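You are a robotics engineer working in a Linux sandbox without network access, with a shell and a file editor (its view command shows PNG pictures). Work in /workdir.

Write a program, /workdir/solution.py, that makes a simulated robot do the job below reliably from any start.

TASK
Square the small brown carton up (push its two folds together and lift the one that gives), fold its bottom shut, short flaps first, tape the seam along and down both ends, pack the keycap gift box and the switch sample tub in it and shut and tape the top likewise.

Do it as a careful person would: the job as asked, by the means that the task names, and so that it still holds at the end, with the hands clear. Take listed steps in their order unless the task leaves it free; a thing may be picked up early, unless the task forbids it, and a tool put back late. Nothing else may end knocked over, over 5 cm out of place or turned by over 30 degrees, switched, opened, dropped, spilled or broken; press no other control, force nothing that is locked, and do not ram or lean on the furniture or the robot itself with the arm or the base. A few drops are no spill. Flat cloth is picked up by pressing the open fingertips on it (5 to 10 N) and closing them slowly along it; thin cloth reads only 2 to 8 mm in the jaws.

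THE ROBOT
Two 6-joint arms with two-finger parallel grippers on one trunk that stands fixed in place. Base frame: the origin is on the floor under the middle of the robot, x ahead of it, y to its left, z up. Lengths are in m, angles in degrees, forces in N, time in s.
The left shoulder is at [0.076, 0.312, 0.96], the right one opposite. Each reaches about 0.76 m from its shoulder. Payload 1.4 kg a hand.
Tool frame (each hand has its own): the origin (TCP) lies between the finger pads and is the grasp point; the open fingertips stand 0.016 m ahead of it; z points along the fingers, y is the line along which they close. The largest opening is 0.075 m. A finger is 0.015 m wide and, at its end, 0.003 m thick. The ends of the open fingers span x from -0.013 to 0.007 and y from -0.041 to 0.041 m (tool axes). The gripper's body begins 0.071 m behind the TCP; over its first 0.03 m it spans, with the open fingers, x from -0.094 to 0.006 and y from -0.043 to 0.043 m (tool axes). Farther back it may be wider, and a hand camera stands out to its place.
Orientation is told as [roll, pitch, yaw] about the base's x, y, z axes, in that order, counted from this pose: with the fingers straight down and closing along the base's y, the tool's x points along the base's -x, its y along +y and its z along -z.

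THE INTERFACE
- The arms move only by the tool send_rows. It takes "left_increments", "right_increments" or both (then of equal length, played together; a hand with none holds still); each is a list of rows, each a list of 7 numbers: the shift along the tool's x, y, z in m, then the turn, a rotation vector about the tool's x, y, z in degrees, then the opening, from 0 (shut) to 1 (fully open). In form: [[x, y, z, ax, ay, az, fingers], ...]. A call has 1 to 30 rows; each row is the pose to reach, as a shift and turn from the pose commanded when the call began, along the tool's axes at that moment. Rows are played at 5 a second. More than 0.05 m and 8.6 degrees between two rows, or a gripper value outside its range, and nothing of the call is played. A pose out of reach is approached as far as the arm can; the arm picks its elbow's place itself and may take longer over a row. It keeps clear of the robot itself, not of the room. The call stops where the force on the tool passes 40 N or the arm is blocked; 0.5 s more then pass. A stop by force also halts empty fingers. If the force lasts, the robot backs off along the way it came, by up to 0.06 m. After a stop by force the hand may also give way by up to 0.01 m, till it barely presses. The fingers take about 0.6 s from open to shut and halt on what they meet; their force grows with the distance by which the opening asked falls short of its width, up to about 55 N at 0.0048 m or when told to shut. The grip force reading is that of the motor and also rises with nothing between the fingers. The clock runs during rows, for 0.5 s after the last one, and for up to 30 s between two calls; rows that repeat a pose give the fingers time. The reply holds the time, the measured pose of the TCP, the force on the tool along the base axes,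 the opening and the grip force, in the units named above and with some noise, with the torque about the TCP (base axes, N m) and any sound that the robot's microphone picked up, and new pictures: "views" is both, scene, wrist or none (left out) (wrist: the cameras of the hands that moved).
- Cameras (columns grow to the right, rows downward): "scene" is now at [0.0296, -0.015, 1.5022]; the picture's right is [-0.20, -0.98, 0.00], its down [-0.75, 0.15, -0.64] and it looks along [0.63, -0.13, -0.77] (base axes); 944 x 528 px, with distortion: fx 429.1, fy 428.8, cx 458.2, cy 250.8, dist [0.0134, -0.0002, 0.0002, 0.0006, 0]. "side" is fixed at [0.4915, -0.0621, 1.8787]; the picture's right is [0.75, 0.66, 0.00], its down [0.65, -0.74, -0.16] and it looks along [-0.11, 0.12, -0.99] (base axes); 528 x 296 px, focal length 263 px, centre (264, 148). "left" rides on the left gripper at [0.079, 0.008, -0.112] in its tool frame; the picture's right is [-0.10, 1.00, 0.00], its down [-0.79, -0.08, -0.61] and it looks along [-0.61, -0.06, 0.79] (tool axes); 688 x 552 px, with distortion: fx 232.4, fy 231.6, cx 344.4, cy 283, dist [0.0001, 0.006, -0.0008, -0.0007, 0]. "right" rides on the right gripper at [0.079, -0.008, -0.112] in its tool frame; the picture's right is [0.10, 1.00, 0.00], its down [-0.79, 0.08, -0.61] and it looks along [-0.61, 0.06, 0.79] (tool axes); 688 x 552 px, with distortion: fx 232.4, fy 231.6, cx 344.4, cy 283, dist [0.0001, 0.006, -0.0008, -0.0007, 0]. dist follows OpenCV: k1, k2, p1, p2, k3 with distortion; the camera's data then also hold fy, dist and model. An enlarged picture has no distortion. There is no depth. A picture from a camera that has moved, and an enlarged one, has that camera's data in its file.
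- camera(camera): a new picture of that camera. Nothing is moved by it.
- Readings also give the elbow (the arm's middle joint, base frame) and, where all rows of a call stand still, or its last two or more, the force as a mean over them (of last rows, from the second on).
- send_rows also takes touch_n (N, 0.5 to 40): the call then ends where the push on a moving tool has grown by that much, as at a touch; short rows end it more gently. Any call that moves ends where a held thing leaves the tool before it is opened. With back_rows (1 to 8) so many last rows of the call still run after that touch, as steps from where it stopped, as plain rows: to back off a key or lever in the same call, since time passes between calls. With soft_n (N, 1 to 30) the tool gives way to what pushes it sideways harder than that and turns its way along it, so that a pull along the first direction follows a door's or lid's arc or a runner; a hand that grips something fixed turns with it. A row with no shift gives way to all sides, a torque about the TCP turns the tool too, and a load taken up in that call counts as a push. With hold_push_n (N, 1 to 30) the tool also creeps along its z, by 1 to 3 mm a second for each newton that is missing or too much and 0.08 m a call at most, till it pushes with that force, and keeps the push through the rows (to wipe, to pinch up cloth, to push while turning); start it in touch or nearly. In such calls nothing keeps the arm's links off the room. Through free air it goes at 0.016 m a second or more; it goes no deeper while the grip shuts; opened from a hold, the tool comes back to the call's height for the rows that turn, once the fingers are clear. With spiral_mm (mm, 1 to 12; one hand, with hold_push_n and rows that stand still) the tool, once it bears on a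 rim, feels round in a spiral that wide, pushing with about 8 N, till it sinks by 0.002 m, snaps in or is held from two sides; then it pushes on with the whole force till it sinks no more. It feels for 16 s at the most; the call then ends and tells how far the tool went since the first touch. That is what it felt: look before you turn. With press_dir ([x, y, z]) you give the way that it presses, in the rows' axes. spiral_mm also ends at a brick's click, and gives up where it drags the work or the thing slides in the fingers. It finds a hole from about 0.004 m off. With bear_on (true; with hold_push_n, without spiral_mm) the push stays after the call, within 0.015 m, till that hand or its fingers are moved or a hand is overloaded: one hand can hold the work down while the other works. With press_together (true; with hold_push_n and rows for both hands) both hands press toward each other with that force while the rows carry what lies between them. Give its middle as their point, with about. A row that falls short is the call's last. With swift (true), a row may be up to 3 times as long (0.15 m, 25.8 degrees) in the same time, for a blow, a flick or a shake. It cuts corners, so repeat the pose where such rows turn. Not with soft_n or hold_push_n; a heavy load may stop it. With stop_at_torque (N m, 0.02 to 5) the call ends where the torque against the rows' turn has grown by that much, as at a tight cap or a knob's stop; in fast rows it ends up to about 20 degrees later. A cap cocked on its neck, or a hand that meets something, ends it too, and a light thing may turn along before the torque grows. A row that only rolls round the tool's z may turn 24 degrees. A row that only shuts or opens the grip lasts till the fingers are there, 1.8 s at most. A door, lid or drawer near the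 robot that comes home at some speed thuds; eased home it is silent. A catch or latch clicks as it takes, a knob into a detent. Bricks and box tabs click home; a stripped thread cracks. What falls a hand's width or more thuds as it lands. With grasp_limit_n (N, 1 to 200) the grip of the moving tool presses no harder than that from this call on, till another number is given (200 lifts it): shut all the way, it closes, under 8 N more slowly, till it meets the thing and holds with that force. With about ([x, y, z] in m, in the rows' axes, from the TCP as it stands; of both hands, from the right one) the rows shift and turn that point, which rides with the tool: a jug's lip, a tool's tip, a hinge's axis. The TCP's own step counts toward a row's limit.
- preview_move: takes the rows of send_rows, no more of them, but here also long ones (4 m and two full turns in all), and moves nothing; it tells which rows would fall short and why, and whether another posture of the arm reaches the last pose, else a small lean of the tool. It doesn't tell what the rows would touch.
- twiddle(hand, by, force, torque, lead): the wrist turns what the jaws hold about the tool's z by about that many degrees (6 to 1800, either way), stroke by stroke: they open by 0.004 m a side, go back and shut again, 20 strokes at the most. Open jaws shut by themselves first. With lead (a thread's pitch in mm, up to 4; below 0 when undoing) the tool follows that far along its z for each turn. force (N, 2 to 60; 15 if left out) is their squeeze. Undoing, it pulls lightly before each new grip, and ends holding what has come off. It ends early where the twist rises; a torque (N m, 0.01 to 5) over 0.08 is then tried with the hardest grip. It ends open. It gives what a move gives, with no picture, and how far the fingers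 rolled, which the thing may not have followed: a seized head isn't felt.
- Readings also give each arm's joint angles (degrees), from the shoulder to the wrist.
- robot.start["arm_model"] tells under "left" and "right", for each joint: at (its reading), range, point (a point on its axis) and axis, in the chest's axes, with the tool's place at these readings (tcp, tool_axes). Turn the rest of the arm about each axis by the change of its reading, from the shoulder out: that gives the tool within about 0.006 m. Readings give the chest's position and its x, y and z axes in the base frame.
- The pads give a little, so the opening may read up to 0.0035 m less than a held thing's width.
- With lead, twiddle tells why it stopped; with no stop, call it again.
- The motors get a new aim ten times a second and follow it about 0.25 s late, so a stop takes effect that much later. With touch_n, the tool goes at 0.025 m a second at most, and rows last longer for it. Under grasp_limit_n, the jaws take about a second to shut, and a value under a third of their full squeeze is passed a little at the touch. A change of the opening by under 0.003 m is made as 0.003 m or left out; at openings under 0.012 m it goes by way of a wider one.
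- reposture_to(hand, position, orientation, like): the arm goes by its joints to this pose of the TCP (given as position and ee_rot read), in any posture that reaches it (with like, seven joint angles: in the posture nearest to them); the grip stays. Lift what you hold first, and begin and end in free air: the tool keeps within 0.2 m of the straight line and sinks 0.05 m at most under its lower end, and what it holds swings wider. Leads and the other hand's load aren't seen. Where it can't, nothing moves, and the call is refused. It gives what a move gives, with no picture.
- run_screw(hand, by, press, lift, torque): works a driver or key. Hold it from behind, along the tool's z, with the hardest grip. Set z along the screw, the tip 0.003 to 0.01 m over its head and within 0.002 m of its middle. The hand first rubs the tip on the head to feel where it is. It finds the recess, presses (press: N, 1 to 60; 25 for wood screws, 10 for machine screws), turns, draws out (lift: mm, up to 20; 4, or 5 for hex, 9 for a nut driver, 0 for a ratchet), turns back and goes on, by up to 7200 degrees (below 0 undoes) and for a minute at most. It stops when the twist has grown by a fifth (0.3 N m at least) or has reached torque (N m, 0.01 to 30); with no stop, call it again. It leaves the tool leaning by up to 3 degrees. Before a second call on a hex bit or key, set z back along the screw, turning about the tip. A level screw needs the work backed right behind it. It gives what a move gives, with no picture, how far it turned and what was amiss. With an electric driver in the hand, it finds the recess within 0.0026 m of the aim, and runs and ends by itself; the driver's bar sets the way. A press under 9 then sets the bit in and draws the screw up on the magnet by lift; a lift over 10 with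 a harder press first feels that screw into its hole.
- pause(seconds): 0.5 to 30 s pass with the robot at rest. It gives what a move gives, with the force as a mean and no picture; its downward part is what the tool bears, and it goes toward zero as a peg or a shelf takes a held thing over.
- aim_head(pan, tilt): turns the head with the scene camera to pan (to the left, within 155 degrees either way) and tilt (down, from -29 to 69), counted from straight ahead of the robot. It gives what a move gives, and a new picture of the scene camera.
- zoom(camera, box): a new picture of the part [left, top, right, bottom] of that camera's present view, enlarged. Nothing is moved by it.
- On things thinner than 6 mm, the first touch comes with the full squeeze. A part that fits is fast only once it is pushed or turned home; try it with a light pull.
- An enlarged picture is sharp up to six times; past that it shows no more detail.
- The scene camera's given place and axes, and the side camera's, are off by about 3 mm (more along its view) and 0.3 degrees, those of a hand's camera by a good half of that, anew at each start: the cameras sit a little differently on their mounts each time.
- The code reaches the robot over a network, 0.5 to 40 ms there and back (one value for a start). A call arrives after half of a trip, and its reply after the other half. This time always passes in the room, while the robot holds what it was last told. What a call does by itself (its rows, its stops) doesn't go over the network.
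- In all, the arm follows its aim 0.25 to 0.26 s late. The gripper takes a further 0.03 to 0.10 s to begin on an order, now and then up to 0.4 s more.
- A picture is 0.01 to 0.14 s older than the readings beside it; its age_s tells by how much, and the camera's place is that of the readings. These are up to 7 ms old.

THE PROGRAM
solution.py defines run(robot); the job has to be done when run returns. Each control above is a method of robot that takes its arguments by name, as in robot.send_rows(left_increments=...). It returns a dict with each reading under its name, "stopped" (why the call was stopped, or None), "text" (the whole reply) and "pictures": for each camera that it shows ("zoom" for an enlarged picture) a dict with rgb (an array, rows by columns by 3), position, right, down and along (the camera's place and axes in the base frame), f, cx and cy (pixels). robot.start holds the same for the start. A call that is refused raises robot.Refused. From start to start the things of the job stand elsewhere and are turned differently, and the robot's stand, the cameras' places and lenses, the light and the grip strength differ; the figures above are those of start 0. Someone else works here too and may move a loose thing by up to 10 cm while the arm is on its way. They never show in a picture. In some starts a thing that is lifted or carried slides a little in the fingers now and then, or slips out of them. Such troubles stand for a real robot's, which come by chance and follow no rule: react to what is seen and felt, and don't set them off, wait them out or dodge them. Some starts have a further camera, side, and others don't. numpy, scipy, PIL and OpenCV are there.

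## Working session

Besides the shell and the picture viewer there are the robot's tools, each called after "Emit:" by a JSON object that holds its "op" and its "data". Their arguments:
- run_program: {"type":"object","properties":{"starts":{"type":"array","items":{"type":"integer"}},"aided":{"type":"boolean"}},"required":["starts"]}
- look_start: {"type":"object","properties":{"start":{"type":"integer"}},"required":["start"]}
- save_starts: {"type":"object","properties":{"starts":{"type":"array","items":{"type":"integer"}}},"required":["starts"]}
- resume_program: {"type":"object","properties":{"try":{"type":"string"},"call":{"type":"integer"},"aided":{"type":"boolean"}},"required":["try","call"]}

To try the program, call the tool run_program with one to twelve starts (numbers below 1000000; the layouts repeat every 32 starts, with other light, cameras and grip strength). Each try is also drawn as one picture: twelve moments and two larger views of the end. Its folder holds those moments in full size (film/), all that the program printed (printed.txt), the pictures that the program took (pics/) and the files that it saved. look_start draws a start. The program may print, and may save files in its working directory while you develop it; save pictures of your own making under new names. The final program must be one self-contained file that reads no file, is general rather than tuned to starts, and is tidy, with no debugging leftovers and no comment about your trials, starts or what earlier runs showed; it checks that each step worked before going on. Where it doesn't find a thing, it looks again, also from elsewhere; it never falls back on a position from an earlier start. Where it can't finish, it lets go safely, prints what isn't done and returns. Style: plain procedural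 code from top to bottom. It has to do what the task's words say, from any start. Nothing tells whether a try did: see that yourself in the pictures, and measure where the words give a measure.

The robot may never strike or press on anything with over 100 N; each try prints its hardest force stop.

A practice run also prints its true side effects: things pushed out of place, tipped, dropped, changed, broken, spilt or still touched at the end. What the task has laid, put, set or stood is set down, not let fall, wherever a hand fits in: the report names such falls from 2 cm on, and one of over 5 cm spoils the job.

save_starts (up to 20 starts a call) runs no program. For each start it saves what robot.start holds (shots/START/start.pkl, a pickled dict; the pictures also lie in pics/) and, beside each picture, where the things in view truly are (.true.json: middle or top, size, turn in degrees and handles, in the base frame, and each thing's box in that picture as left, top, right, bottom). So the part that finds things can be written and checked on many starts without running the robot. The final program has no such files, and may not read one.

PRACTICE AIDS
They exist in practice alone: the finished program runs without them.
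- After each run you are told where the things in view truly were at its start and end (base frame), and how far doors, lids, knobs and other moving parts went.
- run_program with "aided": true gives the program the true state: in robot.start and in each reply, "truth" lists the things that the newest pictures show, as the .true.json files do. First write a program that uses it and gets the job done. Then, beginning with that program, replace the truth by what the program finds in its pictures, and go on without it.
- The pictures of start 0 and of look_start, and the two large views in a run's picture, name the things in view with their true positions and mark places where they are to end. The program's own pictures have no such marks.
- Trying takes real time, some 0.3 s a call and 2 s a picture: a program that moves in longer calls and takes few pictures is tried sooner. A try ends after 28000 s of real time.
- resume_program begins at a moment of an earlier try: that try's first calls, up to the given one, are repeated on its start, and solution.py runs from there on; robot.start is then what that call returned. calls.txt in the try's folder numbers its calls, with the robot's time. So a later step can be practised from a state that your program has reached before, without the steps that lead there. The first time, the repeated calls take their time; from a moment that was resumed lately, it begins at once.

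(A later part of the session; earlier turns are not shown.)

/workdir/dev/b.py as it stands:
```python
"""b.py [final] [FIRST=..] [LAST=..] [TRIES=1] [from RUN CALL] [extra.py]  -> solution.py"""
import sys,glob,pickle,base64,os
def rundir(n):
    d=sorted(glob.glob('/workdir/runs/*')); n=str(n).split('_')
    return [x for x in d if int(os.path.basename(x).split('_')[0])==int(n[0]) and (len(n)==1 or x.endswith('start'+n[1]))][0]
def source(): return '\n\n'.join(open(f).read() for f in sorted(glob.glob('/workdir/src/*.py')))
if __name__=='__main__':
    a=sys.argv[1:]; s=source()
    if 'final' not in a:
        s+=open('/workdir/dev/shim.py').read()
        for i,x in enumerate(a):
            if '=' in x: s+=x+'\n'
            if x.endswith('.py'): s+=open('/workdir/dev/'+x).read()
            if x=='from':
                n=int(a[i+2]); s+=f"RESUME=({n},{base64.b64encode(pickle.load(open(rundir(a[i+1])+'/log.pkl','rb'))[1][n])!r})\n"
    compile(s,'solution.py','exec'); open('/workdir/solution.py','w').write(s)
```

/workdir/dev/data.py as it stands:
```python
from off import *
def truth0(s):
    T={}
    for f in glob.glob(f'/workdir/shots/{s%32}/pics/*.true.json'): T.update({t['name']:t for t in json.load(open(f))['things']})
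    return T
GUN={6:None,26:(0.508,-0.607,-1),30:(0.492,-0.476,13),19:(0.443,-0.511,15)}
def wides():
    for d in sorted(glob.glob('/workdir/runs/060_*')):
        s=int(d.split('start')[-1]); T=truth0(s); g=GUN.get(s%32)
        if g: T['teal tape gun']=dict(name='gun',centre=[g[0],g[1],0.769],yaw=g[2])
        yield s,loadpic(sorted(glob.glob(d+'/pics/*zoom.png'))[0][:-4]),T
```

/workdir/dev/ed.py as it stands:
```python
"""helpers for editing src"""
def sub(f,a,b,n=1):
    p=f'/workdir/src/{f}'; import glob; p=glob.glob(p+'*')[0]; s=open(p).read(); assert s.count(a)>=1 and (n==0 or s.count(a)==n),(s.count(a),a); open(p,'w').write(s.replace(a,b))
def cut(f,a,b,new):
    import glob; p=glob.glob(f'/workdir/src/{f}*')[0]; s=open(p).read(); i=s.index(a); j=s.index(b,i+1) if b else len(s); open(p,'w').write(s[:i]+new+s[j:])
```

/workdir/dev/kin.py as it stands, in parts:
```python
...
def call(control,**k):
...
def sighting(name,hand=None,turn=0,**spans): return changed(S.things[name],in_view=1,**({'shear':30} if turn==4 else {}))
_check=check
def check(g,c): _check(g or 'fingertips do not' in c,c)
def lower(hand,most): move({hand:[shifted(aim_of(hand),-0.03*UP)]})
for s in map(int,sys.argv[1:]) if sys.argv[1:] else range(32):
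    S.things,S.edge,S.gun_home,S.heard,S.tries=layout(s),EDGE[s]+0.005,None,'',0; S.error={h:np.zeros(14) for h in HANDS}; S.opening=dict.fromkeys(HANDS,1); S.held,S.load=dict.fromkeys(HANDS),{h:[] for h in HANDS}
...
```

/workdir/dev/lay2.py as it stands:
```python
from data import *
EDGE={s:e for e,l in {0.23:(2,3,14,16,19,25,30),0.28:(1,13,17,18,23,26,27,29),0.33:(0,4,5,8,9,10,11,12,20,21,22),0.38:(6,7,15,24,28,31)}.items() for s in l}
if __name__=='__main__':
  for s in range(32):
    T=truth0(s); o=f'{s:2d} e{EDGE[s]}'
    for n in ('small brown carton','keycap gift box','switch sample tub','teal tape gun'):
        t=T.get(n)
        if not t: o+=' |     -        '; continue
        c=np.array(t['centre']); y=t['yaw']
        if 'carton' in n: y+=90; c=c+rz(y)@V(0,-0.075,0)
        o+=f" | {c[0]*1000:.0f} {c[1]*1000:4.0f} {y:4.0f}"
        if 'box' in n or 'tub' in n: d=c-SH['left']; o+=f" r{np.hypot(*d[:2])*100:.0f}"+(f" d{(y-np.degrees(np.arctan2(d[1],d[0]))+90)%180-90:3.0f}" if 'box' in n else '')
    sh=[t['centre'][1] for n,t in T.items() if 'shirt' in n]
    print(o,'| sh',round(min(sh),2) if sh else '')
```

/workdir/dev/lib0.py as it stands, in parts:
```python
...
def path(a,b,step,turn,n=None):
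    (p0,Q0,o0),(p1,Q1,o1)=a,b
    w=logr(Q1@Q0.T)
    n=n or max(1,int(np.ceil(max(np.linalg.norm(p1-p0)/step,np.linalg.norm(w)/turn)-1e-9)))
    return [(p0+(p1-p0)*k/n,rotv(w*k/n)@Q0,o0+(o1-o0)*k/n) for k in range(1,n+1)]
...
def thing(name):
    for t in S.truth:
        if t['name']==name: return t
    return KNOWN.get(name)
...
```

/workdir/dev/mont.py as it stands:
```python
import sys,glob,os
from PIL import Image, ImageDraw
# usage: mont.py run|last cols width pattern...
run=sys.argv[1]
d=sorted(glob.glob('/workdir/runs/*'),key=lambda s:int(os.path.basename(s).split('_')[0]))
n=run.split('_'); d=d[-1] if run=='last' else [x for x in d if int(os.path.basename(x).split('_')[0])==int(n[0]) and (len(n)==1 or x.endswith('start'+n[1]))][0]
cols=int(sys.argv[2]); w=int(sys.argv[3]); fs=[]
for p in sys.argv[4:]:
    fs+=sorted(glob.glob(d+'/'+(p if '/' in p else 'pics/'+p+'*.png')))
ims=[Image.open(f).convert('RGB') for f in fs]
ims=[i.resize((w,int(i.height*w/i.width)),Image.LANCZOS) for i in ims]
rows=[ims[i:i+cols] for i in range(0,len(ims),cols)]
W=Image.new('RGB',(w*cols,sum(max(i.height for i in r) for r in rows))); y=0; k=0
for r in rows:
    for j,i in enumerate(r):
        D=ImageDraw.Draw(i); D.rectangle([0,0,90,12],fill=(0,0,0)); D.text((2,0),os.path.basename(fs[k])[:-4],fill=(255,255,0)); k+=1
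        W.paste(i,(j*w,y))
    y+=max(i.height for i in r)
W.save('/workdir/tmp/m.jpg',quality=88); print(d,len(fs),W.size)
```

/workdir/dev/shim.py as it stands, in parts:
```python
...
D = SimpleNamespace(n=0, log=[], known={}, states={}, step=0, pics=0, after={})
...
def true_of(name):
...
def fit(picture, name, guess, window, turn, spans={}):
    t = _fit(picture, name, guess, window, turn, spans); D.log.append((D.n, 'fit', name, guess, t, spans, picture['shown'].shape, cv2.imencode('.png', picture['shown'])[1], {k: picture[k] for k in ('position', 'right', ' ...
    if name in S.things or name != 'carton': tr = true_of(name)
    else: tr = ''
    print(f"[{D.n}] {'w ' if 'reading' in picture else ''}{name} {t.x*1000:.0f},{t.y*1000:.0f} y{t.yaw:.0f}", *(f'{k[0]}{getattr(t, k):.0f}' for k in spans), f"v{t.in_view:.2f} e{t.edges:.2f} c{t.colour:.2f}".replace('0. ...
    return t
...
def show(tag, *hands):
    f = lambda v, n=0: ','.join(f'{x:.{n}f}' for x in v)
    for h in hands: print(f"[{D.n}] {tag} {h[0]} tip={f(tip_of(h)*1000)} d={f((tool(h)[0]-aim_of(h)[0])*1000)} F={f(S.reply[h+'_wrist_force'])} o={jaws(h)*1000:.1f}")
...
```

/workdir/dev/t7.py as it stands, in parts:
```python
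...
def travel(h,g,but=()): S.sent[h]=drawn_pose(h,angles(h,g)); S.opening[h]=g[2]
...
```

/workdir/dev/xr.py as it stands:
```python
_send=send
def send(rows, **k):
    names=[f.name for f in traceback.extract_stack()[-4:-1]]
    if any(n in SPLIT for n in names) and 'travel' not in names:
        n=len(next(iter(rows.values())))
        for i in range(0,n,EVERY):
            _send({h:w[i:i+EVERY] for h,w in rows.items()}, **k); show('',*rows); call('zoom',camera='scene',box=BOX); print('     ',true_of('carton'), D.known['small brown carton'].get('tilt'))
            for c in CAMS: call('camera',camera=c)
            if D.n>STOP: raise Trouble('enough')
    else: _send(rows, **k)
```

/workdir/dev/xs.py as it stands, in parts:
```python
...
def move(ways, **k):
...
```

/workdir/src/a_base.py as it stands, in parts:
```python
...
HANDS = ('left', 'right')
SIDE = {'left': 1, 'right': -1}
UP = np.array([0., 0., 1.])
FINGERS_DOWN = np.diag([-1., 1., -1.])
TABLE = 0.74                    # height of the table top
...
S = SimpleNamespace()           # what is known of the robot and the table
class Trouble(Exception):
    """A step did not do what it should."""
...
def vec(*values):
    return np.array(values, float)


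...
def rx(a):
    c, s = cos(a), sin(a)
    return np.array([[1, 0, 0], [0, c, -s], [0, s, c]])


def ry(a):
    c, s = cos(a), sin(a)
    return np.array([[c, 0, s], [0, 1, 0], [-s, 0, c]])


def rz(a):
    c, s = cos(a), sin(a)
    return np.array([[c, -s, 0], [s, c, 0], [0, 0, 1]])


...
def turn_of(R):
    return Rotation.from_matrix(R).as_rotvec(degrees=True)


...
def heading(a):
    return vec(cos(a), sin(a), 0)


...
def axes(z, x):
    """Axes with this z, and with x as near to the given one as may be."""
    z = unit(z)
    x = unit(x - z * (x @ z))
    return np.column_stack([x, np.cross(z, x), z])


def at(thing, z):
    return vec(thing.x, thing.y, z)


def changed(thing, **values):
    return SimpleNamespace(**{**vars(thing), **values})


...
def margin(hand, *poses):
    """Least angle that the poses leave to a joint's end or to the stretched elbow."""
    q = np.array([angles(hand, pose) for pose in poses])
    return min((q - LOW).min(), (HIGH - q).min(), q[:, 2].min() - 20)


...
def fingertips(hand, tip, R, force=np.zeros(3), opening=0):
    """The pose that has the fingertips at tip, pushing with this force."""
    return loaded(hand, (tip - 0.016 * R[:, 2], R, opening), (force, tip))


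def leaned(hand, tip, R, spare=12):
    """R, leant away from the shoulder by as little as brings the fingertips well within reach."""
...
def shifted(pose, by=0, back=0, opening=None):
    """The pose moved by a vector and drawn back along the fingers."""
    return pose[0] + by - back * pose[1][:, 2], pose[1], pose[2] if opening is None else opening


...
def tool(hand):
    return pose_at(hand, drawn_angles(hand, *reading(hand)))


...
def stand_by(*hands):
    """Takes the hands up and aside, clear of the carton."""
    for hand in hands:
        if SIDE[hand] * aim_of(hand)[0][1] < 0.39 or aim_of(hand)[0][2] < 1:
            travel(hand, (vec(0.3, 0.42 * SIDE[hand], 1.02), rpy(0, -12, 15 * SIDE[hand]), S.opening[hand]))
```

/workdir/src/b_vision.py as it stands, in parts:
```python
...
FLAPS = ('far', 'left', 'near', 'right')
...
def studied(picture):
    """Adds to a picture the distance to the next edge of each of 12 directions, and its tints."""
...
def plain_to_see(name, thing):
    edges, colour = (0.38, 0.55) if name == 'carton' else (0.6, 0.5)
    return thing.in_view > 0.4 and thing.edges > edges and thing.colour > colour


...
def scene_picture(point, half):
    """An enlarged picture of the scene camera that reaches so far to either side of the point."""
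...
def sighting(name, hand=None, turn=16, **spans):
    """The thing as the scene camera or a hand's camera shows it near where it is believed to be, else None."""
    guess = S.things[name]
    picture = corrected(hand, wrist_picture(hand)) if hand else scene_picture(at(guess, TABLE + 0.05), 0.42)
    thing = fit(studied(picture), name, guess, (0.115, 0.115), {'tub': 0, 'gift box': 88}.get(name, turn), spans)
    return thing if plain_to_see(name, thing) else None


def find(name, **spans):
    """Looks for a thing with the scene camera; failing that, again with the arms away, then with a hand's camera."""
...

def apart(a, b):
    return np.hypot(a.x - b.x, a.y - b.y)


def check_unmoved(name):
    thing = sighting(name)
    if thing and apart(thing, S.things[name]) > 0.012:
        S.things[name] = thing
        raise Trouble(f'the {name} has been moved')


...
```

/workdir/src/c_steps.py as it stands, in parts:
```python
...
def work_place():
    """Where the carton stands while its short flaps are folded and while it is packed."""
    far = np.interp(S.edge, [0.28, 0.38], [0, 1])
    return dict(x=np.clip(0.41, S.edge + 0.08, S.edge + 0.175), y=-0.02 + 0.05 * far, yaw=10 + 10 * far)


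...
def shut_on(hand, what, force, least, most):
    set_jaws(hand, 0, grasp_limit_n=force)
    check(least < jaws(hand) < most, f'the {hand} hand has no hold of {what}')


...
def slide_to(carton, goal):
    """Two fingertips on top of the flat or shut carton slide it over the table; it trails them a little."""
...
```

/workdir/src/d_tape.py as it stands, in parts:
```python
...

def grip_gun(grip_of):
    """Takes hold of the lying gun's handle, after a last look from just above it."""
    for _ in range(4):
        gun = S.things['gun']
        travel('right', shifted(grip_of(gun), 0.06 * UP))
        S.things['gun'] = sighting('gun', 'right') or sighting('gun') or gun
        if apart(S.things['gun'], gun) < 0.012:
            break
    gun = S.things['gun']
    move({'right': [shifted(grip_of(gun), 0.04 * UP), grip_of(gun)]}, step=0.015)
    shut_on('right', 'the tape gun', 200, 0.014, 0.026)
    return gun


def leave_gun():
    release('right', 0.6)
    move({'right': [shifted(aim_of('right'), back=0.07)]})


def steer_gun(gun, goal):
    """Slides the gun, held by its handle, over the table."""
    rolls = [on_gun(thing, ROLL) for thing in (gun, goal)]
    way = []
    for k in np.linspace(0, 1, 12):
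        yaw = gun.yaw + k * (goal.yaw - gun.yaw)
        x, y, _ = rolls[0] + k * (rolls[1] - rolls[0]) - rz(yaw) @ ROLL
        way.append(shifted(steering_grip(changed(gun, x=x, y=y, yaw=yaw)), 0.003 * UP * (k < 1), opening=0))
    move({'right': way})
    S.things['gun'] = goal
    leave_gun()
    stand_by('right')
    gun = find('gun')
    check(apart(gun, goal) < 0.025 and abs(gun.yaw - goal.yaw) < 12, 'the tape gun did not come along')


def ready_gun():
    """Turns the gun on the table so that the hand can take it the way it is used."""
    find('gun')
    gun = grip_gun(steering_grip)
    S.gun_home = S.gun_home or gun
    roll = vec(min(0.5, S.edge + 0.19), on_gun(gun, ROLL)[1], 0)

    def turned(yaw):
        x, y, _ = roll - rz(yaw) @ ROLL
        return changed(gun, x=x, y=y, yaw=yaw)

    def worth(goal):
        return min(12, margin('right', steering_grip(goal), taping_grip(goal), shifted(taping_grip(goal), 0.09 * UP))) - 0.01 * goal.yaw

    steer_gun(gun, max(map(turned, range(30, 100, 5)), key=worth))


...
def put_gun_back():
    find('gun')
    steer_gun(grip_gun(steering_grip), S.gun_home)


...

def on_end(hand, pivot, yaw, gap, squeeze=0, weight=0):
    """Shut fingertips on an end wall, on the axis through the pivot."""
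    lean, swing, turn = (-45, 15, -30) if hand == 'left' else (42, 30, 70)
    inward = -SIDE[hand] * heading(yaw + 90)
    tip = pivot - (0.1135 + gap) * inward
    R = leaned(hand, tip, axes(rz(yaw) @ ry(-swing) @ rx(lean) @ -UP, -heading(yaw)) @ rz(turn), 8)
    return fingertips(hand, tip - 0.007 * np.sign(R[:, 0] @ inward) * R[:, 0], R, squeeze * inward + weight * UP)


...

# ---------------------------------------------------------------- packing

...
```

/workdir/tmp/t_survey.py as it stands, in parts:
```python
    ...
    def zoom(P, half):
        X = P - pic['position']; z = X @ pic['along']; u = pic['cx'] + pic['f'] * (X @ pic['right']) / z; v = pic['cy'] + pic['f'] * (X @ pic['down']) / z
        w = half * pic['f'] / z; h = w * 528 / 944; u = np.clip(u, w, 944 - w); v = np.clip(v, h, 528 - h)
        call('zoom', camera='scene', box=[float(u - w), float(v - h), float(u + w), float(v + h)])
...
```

View /workdir/runs/075_start18/film.png

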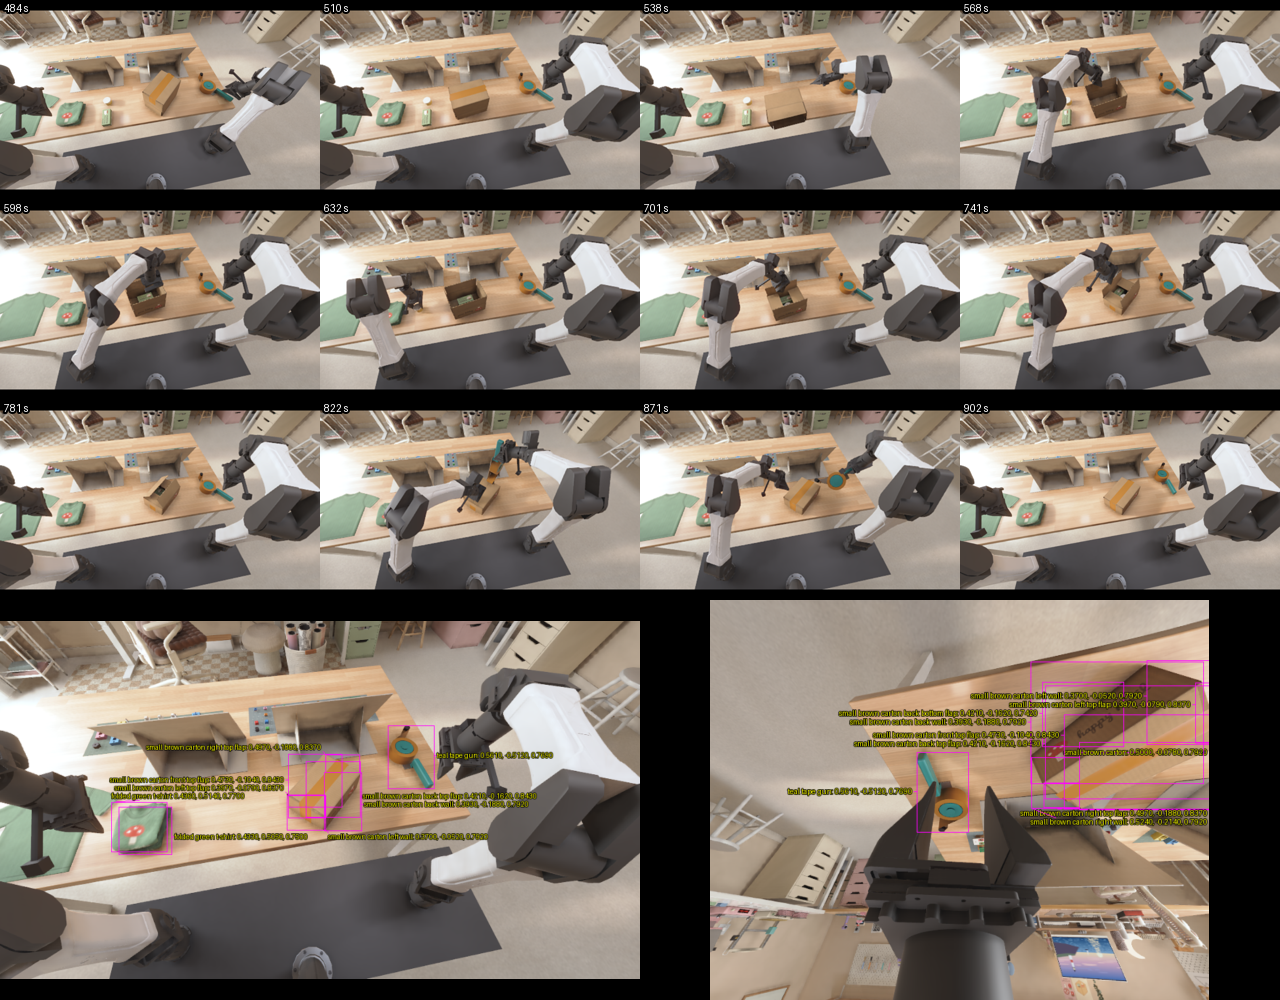

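```bash
cd /workdir/dev && python3 - <<'E'
from ed import *
sub('b',"(0.38, 0.55) if name == 'carton'","(0.38, 0.45) if name == 'carton'")
cut('d',"def grip_gun(","def leave_gun",'''def grip_gun(grip_of):
    """Takes hold of the lying gun's handle, once the hand's camera has shown that it is still there."""
    for _ in range(4):
        gun = find('gun')
        travel('right', shifted(grip_of(gun), 0.06 * UP))
        seen = sighting('gun', 'right') or sighting('gun') or gun
        if apart(seen, gun) < 0.022 and abs(seen.yaw - gun.yaw) < 10:
            break
        S.things['gun'] = seen
        stand_by('right')
    move({'right': [shifted(grip_of(gun), 0.04 * UP), grip_of(gun)]}, step=0.015)
    shut_on('right', 'the tape gun', 200, 0.014, 0.026)
    return gun


''')
sub('d',"""    find('gun')
    gun = grip_gun(steering_grip)""","""    gun = grip_gun(steering_grip)""")
sub('d',"""    find('gun')
    steer_gun(grip_gun""","""    steer_gun(grip_gun""")
E
python3 b.py TRIES=1 LAST=8 "SPLIT=['carried']" EVERY=4 STOP=266 "BOX=[330,150,630,320]" from 75 239 xr.py
```

```text
(no output)
```

Emit:
{"op": "resume_program", "data": {"try": "075_start18", "call": 239, "aided": true}}

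```text
start 18: the program ran to its end; ended at 538 s after 29 calls; force stops 0; side effects: parcel carton is still touched; parcel carton right is still touched; picture: runs/076_start18/film.png
truly, at the start (base frame, m): small brown carton middle [0.476, -0.118, 0.742], turned -89.0 degrees; keycap gift box middle [0.51, 0.196, 0.758], turned -162.0 degrees; small brown carton inside top [0.431, -0.119, 0.818], turned -89.0 degrees; switch sample tub middle [0.338, 0.175, 0.761], turned 173.0 degrees; small brown carton front bottom flap middle [0.387, -0.119, 0.742], turned to 0.0 degrees (shut 90.0, open 0.0); small brown carton left bottom flap middle [0.39, -0.084, 0.748], turned to 0.0 degrees (shut 90.0, open 0.0); small brown carton back bottom flap middle [0.389, -0.269, 0.751], turned to 0.0 degrees (shut 90.0, open 0.0); small brown carton left wall middle [0.475, -0.083, 0.748], turned to 2.0 degrees (shut 90.0, open 0.0); small brown carton back wall middle [0.478, -0.268, 0.751], turned to 178.0 degrees (shut 90.0, open 0.0); small brown carton left top flap middle [0.56, -0.082, 0.748], turned to 0.0 degrees (shut 90.0, open 0.0); small brown carton front top flap middle [0.565, -0.117, 0.742], turned to 0.0 degrees (shut 90.0, open 0.0); small brown carton back top flap middle [0.567, -0.267, 0.751], turned to 0.0 degrees (shut 90.0, open 0.0); folded green t-shirt middle [0.436, 0.514, 0.77], turned -89.0 degrees; folded green t-shirt middle [0.433, 0.505, 0.75], turned -91.0 degrees; macro pad leaflet middle [0.721, -0.2, 0.873], turned 90.0 degrees; teal tape gun middle [0.554, -0.506, 0.769], turned 3.0 degrees
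truly, at the end (base frame, m): small brown carton middle [0.442, -0.018, 0.896], turned -76.0 degrees; keycap gift box middle [0.358, 0.267, 0.758], turned -180.0 degrees; small brown carton inside top [0.484, -0.008, 0.819], turned -76.0 degrees; switch sample tub middle [0.484, 0.266, 0.761], turned 172.0 degrees; small brown carton right wall middle [0.468, -0.13, 0.82], turned to 87.4 degrees (shut 90.0, open 0.0); small brown carton left wall middle [0.415, 0.087, 0.82], turned to 87.4 degrees (shut 90.0, open 0.0); small brown carton left bottom flap middle [0.467, 0.061, 0.82], turned to 93.8 degrees (shut 90.0, open 0.0); small brown carton right top flap middle [0.386, -0.15, 0.822], turned to -0.0 degrees (shut 90.0, open 0.0); small brown carton front bottom flap middle [0.49, -0.006, 0.857], turned to 90.4 degrees (shut 90.0, open 0.0); small brown carton right bottom flap middle [0.502, -0.083, 0.817], turned to 93.6 degrees (shut 90.0, open 0.0); small brown carton left top flap middle [0.332, 0.067, 0.822], turned to 0.0 degrees (shut 90.0, open 0.0); small brown carton front top flap middle [0.356, -0.039, 0.899], turned to -0.0 degrees (shut 90.0, open 0.0); small brown carton back bottom flap middle [0.49, -0.013, 0.78], turned to 90.4 degrees (shut 90.0, open 0.0); small brown carton back wall middle [0.44, -0.025, 0.743], turned to 92.6 degrees (shut 90.0, open 0.0); small brown carton back top flap middle [0.354, -0.046, 0.746], turned to 0.9 degrees (shut 90.0, open 0.0); macro pad leaflet middle [0.721, -0.2, 0.873], turned 90.0 degrees
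truly, parts that move: small brown carton front bottom flap turns from 90 (shut) to 0 (open) degrees: 0 at the start, 0 to 90.4 on the way, 90.4 at the end; small brown carton left bottom flap turns from 90 (shut) to 0 (open) degrees: 0 at the start, 0 to 95.1 on the way, 93.8 at the end; small brown carton back bottom flap turns from 90 (shut) to 0 (open) degrees: 0 at the start, 0 to 90.4 on the way, 90.4 at the end; small brown carton left wall turns from 90 (shut) to 0 (open) degrees: 2 at the start, 2 to 87.5 on the way, 87.4 at the end; small brown carton back wall turns from 90 (shut) to 0 (open) degrees: 178 at the start, 92.5 to 178 on the way, 92.6 at the end; small brown carton left top flap turns from 90 (shut) to 0 (open) degrees: 0 at the start, 0 to 0 on the way, 0 at the end; small brown carton front top flap turns from 90 (shut) to 0 (open) degrees: 0 at the start, -0.2 to 1.1 on the way, -0 at the end; small brown carton back top flap turns from 90 (shut) to 0 (open) degrees: 0 at the start, 0 to 4 on the way, 0.9 at the end
== 8 [239] t510 tipping the carton over
[240] carton 405,-32 y9 v1.00 e.60 c.63 T 405,-31,866 y9 t90 Kbf=90 fbf=90 lbf=95 rbf=95 Kw=93 lw=87 rw=87
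[243] carton 404,-32 y9 v1.00 e.59 c.64 T 405,-31,866 y9 t90 Kbf=90 fbf=90 lbf=95 rbf=95 Kw=93 lw=87 rw=87
[246]  l tip=371,79,852 d=-2,7,-9 F=-1,7,-3 o=0.0
[246]  r tip=405,-149,849 d=6,-6,-7 F=0,-6,-1 o=0.0
       T 412,-29,869 y10 t90 Kbf=90 fbf=90 lbf=95 rbf=95 Kw=93 lw=87 rw=87 90
[248]  l tip=376,80,859 d=-2,7,-10 F=-0,6,-2 o=0.0
[248]  r tip=409,-149,857 d=6,-6,-7 F=0,-5,0 o=0.0
       T 418,-28,877 y11 t92 Kbf=90 fbf=90 lbf=95 rbf=95 Kw=93 lw=87 rw=87 92
[250]  l tip=380,80,867 d=-1,7,-10 F=-1,5,-2 o=0.0
[250]  r tip=413,-149,864 d=6,-7,-7 F=-1,-4,-0 o=0.0
       T 424,-28,886 y11 t95 Kbf=90 fbf=90 lbf=95 rbf=95 Kw=93 lw=87 rw=87 95
[252]  l tip=383,81,875 d=-1,7,-10 F=-1,4,-1 o=0.0
[252]  r tip=417,-147,873 d=5,-7,-7 F=0,-6,-2 o=0.0
       T 431,-25,897 y12 t100 Kbf=90 fbf=90 lbf=95 rbf=95 Kw=93 lw=87 rw=87 100
[254]  l tip=388,83,883 d=-0,8,-10 F=-3,5,-2 o=0.0
[254]  r tip=422,-146,881 d=6,-6,-7 F=-1,-4,-1 o=0.0
       T 438,-24,908 y12 t105 Kbf=90 fbf=90 lbf=95 rbf=95 Kw=93 lw=87 rw=87 105
[256]  l tip=392,83,892 d=-0,8,-9 F=4,6,-1 o=0.0
[256]  r tip=425,-146,889 d=5,-7,-8 F=-0,-5,-1 o=0.0
       T 446,-22,924 y12 t113 Kbf=90 fbf=90 lbf=95 rbf=95 Kw=93 lw=87 rw=87 113
[258]  l tip=396,82,903 d=1,6,-7 F=0,1,-3 o=0.0
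[258]  r tip=429,-144,899 d=5,-6,-6 F=-2,0,-0 o=0.0
       T 501,-18,896 y9 t180 Kbf=90 fbf=90 lbf=95 rbf=94 Kw=92 lw=88 rw=88 180
[260]  l tip=398,77,913 d=1,1,-1 F=-0,1,-1 o=0.0
[260]  r tip=427,-138,907 d=1,-1,-3 F=-0,-1,-1 o=0.0
       T 502,-17,895 y9 t180 Kbf=90 fbf=90 lbf=94 rbf=94 Kw=92 lw=88 rw=88 180
[263]  l tip=411,74,900 d=0,-2,6 F=-1,-0,4 o=0.0
[263]  r tip=437,-135,897 d=-2,2,8 F=-4,-1,5 o=0.0
       T 504,-13,895 y10 t180 Kbf=90 fbf=90 lbf=94 rbf=94 Kw=92 lw=88 rw=88 180
[265]  l tip=422,65,897 d=-2,-10,23 F=-3,2,10 o=0.0
[265]  r tip=449,-131,894 d=-3,5,25 F=-2,-9,13 o=0.0
       T 511,-6,895 y13 t180 Kbf=90 fbf=90 lbf=94 rbf=94 Kw=93 lw=88 rw=87 180
[267]  l tip=435,58,896 d=-2,-15,41 F=-6,4,20 o=0.0
[267]  r tip=459,-128,893 d=-6,7,43 F=-6,-13,20 o=0.0
       T 517,-3,896 y14 t179 Kbf=90 fbf=90 lbf=94 rbf=94 Kw=93 lw=87 rw=87 179
EXC Trouble('enough') ['tip_over:1484', 'carried:1467', 'send:1678']
```

```bash
cd /workdir/dev && ls ../runs/076*/pics/*.png | sed 's/.*\///' | tail -13 | tr '\n' ' '; python3 - <<'E'
import glob,subprocess,os
fs=[os.path.basename(f)[:-4] for f in sorted(glob.glob('/workdir/runs/076*/pics/*zoom.png'))][-11:]
subprocess.run(['python3','mont.py','76','2','600',fs[0],fs[3],fs[5],fs[6]])
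E
```

```text
287_zoom.png 290_zoom.png 294_zoom.png 296_zoom.png 298_zoom.png 300_zoom.png 302_zoom.png 304_zoom.png 306_zoom.png 308_zoom.png 311_zoom.png 313_zoom.png 316_zoom.png /workdir/runs/076_start18 4 (1200, 664)
```

View /workdir/tmp/m.jpg

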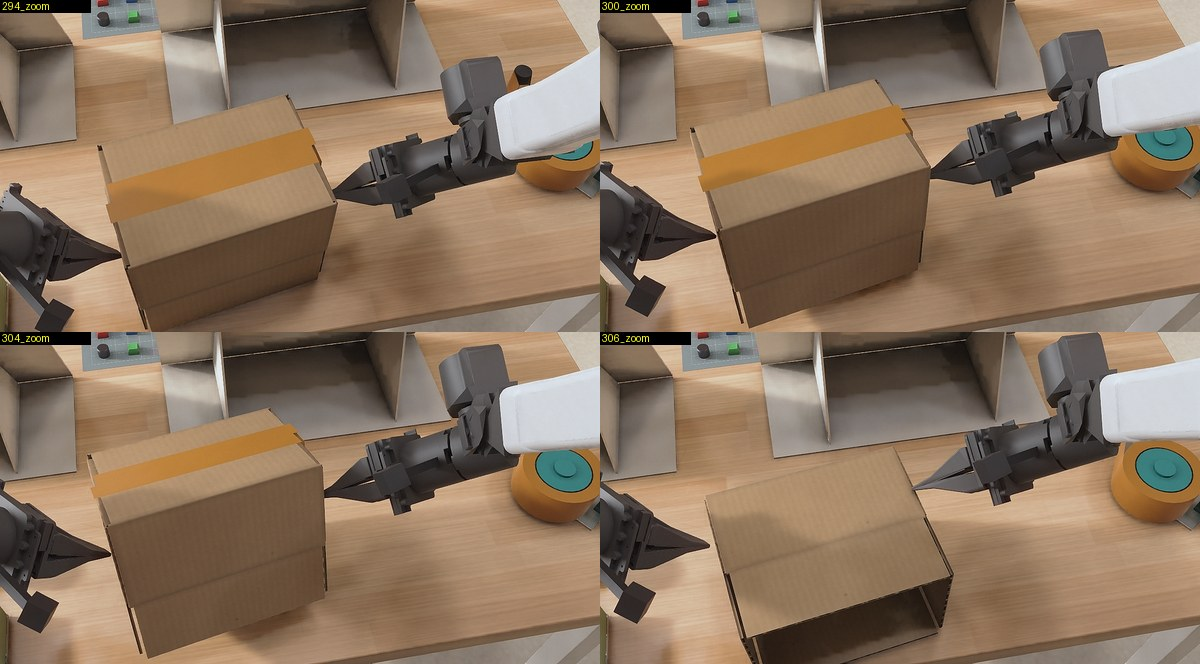

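```bash
cd /workdir/dev && python3 - <<'E'
from ed import *
cut('d',"def on_end(","# ---------------------------------------------------------------- packing",'''def on_end(hand, pivot, yaw, gap, roll=0, squeeze=0, weight=0):
    """Shut fingertips on an end wall, on the axis through the pivot, and rolled about that axis."""
    lean, swing, turn = (-45, 35, -30) if hand == 'left' else (42, 45, 70)
    inward = -SIDE[hand] * heading(yaw + 90)
    tip = pivot - (0.1135 + gap) * inward
    R = leaned(hand, tip, axes(rz(yaw) @ ry(roll - swing) @ rx(lean) @ -UP, rz(yaw) @ ry(roll) @ vec(-1, 0, -0.3)) @ rz(turn), 8)
    return fingertips(hand, tip - 0.007 * np.sign(R[:, 0] @ inward) * R[:, 0], R, squeeze * inward + weight * UP)


def tip_over():
    """Lifts the carton between two fingertips, so that it swings round, and lays it down with its open end toward the robot."""
    carton = find('carton')
    goal = changed(carton, x=work_place()['x'], y=-0.04, yaw=10)
    if abs(carton.yaw - goal.yaw) > 12 or apart(carton, goal) > 0.05:
        slide_to(carton, goal)
        carton = find('carton')
    start = at(carton, TABLE + 0.116) - 0.038 * heading(carton.yaw)
    end = vec(max(0.455, S.edge + 0.095), -0.03, TABLE + 0.118)
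    high = end + vec(-0.07, -0.012, 0.057)

    def slack(pivot, yaw, roll):
        """How far the fingertips stand outside the places asked for."""
        return np.mean([(tool(hand)[0] - on_end(hand, pivot, yaw, gap, roll)[0]) @ heading(yaw + 90) * SIDE[hand] for hand in HANDS])

    def carry(*stages):
        move({hand: [on_end(hand, pivot, yaw, gap, roll, 8, 0.45) for pivot, yaw, roll in stages] for hand in HANDS}, step=0.005, turn=2.5)

    for hand in HANDS:
        travel(hand, on_end(hand, start + 0.02 * UP, carton.yaw, 0.04))
    check_unmoved('carton')
    move({hand: [on_end(hand, start, carton.yaw, 0.012)] for hand in HANDS}, step=0.02)
    gap = 0
    for _ in range(5):
        move({hand: [on_end(hand, start, carton.yaw, gap, 0, 8)] for hand in HANDS}, step=0.005)
        gap += (outside := slack(start, carton.yaw, 0))
        if outside > -0.002:
            break
    check(gap > -0.015, 'the fingertips do not meet the carton')
    carry(*((start + vec(k, k, k**0.8) * (high - start), carton.yaw + k * (goal.yaw - carton.yaw), 30 * k) for k in np.linspace(0, 1, 8)))
    call('pause', seconds=2)
    pivot = high
    if slack(high, goal.yaw, 30) > -0.006:
        pivot = end
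        carry(*((end + vec(k, k, k**0.7) * (high - end), goal.yaw, 30) for k in np.linspace(1, 0, 6)))
    move({hand: [on_end(hand, pivot, goal.yaw, 0.012, 30), on_end(hand, pivot + 0.03 * UP, goal.yaw, 0.05, 30)] for hand in HANDS}, step=0.008)
    x, y, _ = end + 0.01 * heading(goal.yaw)
    S.things['carton'] = lying = changed(goal, x=x, y=y, lying=True, sealed=True, shear=90, **dict.fromkeys(FLAPS, 0))
    stand_by(*HANDS)
    check(recognise(goal, lying).lying, 'the carton has not swung round')


''')
sub('b',"def apart(a, b):",'''def recognise(*guesses):
    """Which of several guesses at the carton's shape and place the scene camera bears out best."""
    picture = studied(scene_picture(at(guesses[0], TABLE + 0.05), 0.42))
    S.things['carton'] = max((fit(picture, 'carton', guess, (0.115, 0.115), 24) for guess in guesses), key=lambda thing: thing.edges)
    return S.things['carton']


def apart(a, b):''')
sub('d',"_X_","",0) if 0 else None
E
sed -i "s/^_check=check/def recognise(*g): S.things['carton']=g[-1]; return g[-1]\ndef seam_is_taped(c): return True\n_check=check/" kin.py
cat > t9.py <<'E'
src=open('kin.py').read(); exec(src[:src.index('for s in map')])
S.error={h:np.zeros(14) for h in HANDS}
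for edge in (.235,.335,.385):
    S.edge=edge; start=vec(work_place()['x']-.038,-.045,TABLE+.116); end=vec(max(.455,edge+.095),-.03,TABLE+.118); high=end+vec(-.07,-.012,.057)
    for h in HANDS:
        a,b,c=on_end(h,start,10,0,0),on_end(h,high,10,0,30),on_end(h,end,10,0,30)
        print(edge,h,(rz(-10)@turn_of(b[1]@a[1].T)).round(0),(rz(-10)@turn_of(c[1]@a[1].T)).round(0),[round(margin(h,p)) for p in (a,b,c)],(rz(-10)@a[1][:,0]).round(2))
E
python3 t9.py; python3 kin.py 3 18 0 7
```

```text
0.235 left [ 0. 30. -0.] [ 0. 30.  0.] [22, 44, 48] [-0.87 -0.48 -0.02]
0.235 right [-0. 30.  0.] [ 0. 30.  0.] [35, 43, 42] [-0.48  0.74  0.47]
0.335 left [-0. 30. -0.] [-0. 30. -0.] [24, 44, 48] [-0.87 -0.48 -0.02]
0.335 right [-0. 30. -0.] [-0. 30.  0.] [36, 43, 42] [-0.48  0.74  0.47]
0.385 left [ 0. 30. -0.] [ 0. 30. -0.] [35, 45, 47] [-0.87 -0.48 -0.02]
0.385 right [ 0. 30.  0.] [-0. 30. -0.] [37, 41, 42] [-0.48  0.74  0.47]
3 0.23 t666 3:rooml1b29/45@stand_up=-22 7:arms@fold_pair=-3 14:arms@fold_pair=-3
18 0.28 t700 7:arms@fold_pair=-3 14:arms@fold_pair=-3
0 0.33 t701 7:arms@fold_pair=-3 14:arms@fold_pair=-3
7 0.38 t706 7:arms@fold_pair=-3 11:reachl@pack=-0 14:reachl@break_crease=-2 14:arms@fold_pair=-3
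```

```bash
cd /workdir/dev && python3 - <<'E'
from ed import *
sub('d',"(-45, 35, -30) if hand == 'left' else (42, 45, 70)","(-45, 42, -30) if hand == 'left' else (42, 50, 70)")
s=open('/workdir/src/d_tape.py').read()
i=s.index('def tip_over'); j=s.index('# ---------------------------------------------------------------- packing')
t=s[i:j].replace('30 * k','55 * k').replace('goal.yaw, 30)','goal.yaw, 55)').replace('0.012, 30)','0.012, 55)').replace('0.05, 30)','0.05, 55)')
open('/workdir/src/d_tape.py','w').write(s[:i]+t+s[j:])
E
sed -i 's/,0,30)/,0,55)/g' t9.py; python3 t9.py; python3 kin.py 3 18 7; python3 b.py TRIES=1 LAST=8 "SPLIT=['carry']" EVERY=6 STOP=280 "BOX=[330,150,630,320]" from 75 239 xr.py
```

```text
0.235 left [-0. 55. -0.] [ 0. 55. -0.] [18, 39, 42] [-0.85 -0.53 -0.05]
0.235 right [-0. 55. -0.] [-0. 55.  0.] [31, 19, 19] [-0.47  0.74  0.48]
0.335 left [-0. 55. -0.] [-0. 55. -0.] [19, 39, 42] [-0.85 -0.53 -0.05]
0.335 right [-0. 55. -0.] [-0. 55.  0.] [32, 19, 19] [-0.47  0.74  0.48]
0.385 left [-0. 55.  0.] [ 0. 55.  0.] [30, 40, 42] [-0.85 -0.53 -0.05]
0.385 right [ 0. 55.  0.] [ 0. 55.  0.] [36, 15, 13] [-0.47  0.74  0.48]
3 0.23 t669 3:rooml1b29/45@stand_up=-22 7:arms@fold_pair=-3 14:arms@fold_pair=-3
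18 0.28 t704 7:arms@fold_pair=-3 14:arms@fold_pair=-3
7 0.38 t710 7:arms@fold_pair=-3 11:reachl@pack=-0 14:reachl@break_crease=-2 14:arms@fold_pair=-3
```

Emit:
{"op": "resume_program", "data": {"try": "075_start18", "call": 239, "aided": true}}

```text
start 18: the program ran to its end; ended at 548 s after 30 calls; force stops 0; side effects: none; picture: runs/077_start18/film.png
truly, at the start (base frame, m): small brown carton middle [0.476, -0.118, 0.742], turned -89.0 degrees; keycap gift box middle [0.51, 0.196, 0.758], turned -162.0 degrees; small brown carton inside top [0.431, -0.119, 0.818], turned -89.0 degrees; switch sample tub middle [0.338, 0.175, 0.761], turned 173.0 degrees; small brown carton front bottom flap middle [0.387, -0.119, 0.742], turned to 0.0 degrees (shut 90.0, open 0.0); small brown carton left bottom flap middle [0.39, -0.084, 0.748], turned to 0.0 degrees (shut 90.0, open 0.0); small brown carton back bottom flap middle [0.389, -0.269, 0.751], turned to 0.0 degrees (shut 90.0, open 0.0); small brown carton left wall middle [0.475, -0.083, 0.748], turned to 2.0 degrees (shut 90.0, open 0.0); small brown carton back wall middle [0.478, -0.268, 0.751], turned to 178.0 degrees (shut 90.0, open 0.0); small brown carton left top flap middle [0.56, -0.082, 0.748], turned to 0.0 degrees (shut 90.0, open 0.0); small brown carton front top flap middle [0.565, -0.117, 0.742], turned to 0.0 degrees (shut 90.0, open 0.0); small brown carton back top flap middle [0.567, -0.267, 0.751], turned to 0.0 degrees (shut 90.0, open 0.0); folded green t-shirt middle [0.436, 0.514, 0.77], turned -89.0 degrees; folded green t-shirt middle [0.433, 0.505, 0.75], turned -91.0 degrees; macro pad leaflet middle [0.721, -0.2, 0.873], turned 90.0 degrees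; teal tape gun middle [0.554, -0.506, 0.769], turned 3.0 degrees
truly, at the end (base frame, m): small brown carton middle [0.461, -0.025, 0.895], turned -82.0 degrees; keycap gift box middle [0.358, 0.267, 0.758], turned -180.0 degrees; small brown carton inside top [0.505, -0.018, 0.819], turned -82.0 degrees; switch sample tub middle [0.484, 0.266, 0.761], turned 172.0 degrees; folded green t-shirt middle [0.436, 0.514, 0.77], turned -89.0 degrees; folded green t-shirt middle [0.433, 0.505, 0.75], turned -91.0 degrees; teal tape gun middle [0.449, -0.531, 0.769], turned 34.0 degrees; small brown carton right top flap middle [0.393, -0.151, 0.819], turned to -0.0 degrees (shut 90.0, open 0.0); small brown carton right wall middle [0.477, -0.139, 0.818], turned to 87.4 degrees (shut 90.0, open 0.0); small brown carton front top flap middle [0.373, -0.037, 0.895], turned to -0.1 degrees (shut 90.0, open 0.0); small brown carton left top flap middle [0.361, 0.071, 0.818], turned to 0.0 degrees (shut 90.0, open 0.0); small brown carton left wall middle [0.445, 0.083, 0.818], turned to 87.4 degrees (shut 90.0, open 0.0); small brown carton right bottom flap middle [0.515, -0.095, 0.817], turned to 94.7 degrees (shut 90.0, open 0.0)
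truly, parts that move: small brown carton front bottom flap turns from 90 (shut) to 0 (open) degrees: 0 at the start, 0 to 90.4 on the way, 90.4 at the end; small brown carton left bottom flap turns from 90 (shut) to 0 (open) degrees: 0 at the start, 0 to 95.1 on the way, 95.1 at the end; small brown carton back bottom flap turns from 90 (shut) to 0 (open) degrees: 0 at the start, 0 to 90.4 on the way, 90.4 at the end; small brown carton left wall turns from 90 (shut) to 0 (open) degrees: 2 at the start, 2 to 87.4 on the way, 87.4 at the end; small brown carton back wall turns from 90 (shut) to 0 (open) degrees: 178 at the start, 92.6 to 178 on the way, 92.6 at the end; small brown carton left top flap turns from 90 (shut) to 0 (open) degrees: 0 at the start, 0 to 0 on the way, 0 at the end; small brown carton front top flap turns from 90 (shut) to 0 (open) degrees: 0 at the start, -0.2 to 0 on the way, -0.1 at the end; small brown carton back top flap turns from 90 (shut) to 0 (open) degrees: 0 at the start, 0 to 1.2 on the way, 1.1 at the end
== 8 [239] t510 tipping the carton over
[240] carton 405,-32 y9 v1.00 e.60 c.64 T 405,-31,866 y9 t90 Kbf=90 fbf=90 lbf=95 rbf=95 Kw=93 lw=87 rw=87
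[243] carton 405,-33 y9 v1.00 e.58 c.64 T 405,-31,866 y9 t90 Kbf=90 fbf=90 lbf=95 rbf=95 Kw=93 lw=87 rw=87
[247]  l tip=360,76,870 d=1,13,-17 F=-1,10,-2 o=0.0
[247]  r tip=392,-152,867 d=11,-9,-9 F=2,-10,-1 o=0.0
       T 414,-29,876 y11 t93 Kbf=90 fbf=90 lbf=95 rbf=95 Kw=93 lw=87 rw=87 93
[249]  l tip=362,74,883 d=-1,12,-15 F=-3,9,-1 o=0.0
[249]  r tip=395,-154,880 d=9,-10,-10 F=3,-10,-1 o=0.0
       T 419,-29,893 y12 t99 Kbf=90 fbf=90 lbf=95 rbf=95 Kw=93 lw=87 rw=87 99
[251]  l tip=365,73,893 d=-2,11,-14 F=1,8,-2 o=0.0
[251]  r tip=399,-154,893 d=8,-10,-10 F=-1,-10,-0 o=0.0
       T 426,-30,910 y12 t108 Kbf=90 fbf=90 lbf=95 rbf=95 Kw=93 lw=87 rw=87 108
[253]  l tip=368,73,901 d=-3,11,-14 F=-7,12,-1 o=0.0
[253]  r tip=402,-155,902 d=5,-10,-12 F=-2,-11,-0 o=0.0
       T 433,-30,928 y12 t119 Kbf=90 fbf=90 lbf=95 rbf=95 Kw=93 lw=87 rw=87 119
[255]  l tip=370,71,909 d=-4,9,-14 F=-3,10,0 o=0.0
[255]  r tip=404,-156,912 d=3,-12,-11 F=-2,-10,-2 o=0.0
       T 475,-30,942 y9 t169 Kbf=90 fbf=90 lbf=95 rbf=95 Kw=93 lw=87 rw=87 169
[258]  l tip=388,74,900 d=-3,10,-13 F=-5,10,-0 o=0.0
[258]  r tip=422,-153,900 d=3,-12,-12 F=-1,-10,-0 o=0.0
       T 484,-28,932 y9 t171 Kbf=90 fbf=90 lbf=95 rbf=95 Kw=93 lw=87 rw=87 171
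[260]  l tip=408,78,886 d=-3,10,-12 F=-4,9,-0 o=0.0
[260]  r tip=443,-149,886 d=4,-12,-13 F=-2,-10,-1 o=0.0
       T 506,-24,918 y10 t172 Kbf=90 fbf=90 lbf=95 rbf=95 Kw=93 lw=87 rw=87 172
[262]  l tip=428,81,870 d=-4,10,-11 F=1,10,0 o=0.0
[262]  r tip=461,-146,869 d=1,-12,-12 F=-2,-10,-0 o=0.0
       T 528,-21,904 y9 t176 Kbf=90 fbf=90 lbf=95 rbf=95 Kw=93 lw=87 rw=87 176
[264]  l tip=439,83,856 d=-4,10,-10 F=-5,9,1 o=0.0
[264]  r tip=473,-144,855 d=2,-13,-11 F=-4,-8,1 o=0.0
       T 537,-19,897 y8 t179 Kbf=90 fbf=90 lbf=95 rbf=95 Kw=93 lw=87 rw=87 179
[269] carton 399,-35 y9 v1.00 e.39 c.84 T 461,-25,895 y8 t180 Kbf=90 fbf=90 lbf=95 rbf=95 Kw=93 lw=87 rw=87
[269] carton 461,-29 y8 v1.00 e.69 c.84 T 461,-25,895 y8 t180 Kbf=90 fbf=90 lbf=95 rbf=95 Kw=93 lw=87 rw=87
== END [269] t548
```

```bash
cd /workdir/dev; python3 - <<'E'
import glob,os,subprocess
fs=sorted(glob.glob('/workdir/runs/075*/pics/*.png')); print([os.path.basename(f)[:-4] for f in fs][:60]); print(sorted(os.listdir(glob.glob('/workdir/runs/075*')[0]+'/film')))
E
cat > x2.py <<'E'
def BODY():
    for d in (0.0,):
        show('',*HANDS); call('zoom',camera='scene',box=[380,170,580,283]); call('camera',camera='left'); call('camera',camera='right'); print(turn_of(tool('left')[1]@FINGERS_DOWN.T), tool('left')[1][:,0], D.known['switch sample tub']['centre'], D.known['keycap gift box']['centre'], true_of('carton'))
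    raise Trouble('enough')
E
python3 b.py TRIES=1 from 75 308 x2.py
```

```text
['273_zoom', '274_zoom', '275_zoom', '278_zoom', '285_zoom', '288_zoom', '298_zoom', '300_zoom', '317_zoom', '318_zoom', '319_zoom', '321_left', '326_zoom', '333_zoom', '335_zoom', '342_zoom', '343_zoom', '344_zoom', '346_left', '348_left', '350_left', '356_zoom', '362_zoom', '363_zoom', '366_zoom', '381_zoom', '382_zoom', '384_zoom', '392_zoom', '393_zoom', '400_zoom', '408_zoom', '411_zoom', '424_zoom', '429_right', '471_zoom', '472_zoom', '473_zoom', '475_right', '477_right', '484_zoom']
['00_484s.png', '01_510s.png', '02_538s.png', '03_568s.png', '04_598s.png', '05_632s.png', '06_701s.png', '07_741s.png', '08_781s.png', '09_822s.png', '10_871s.png', '11_902s.png']
```

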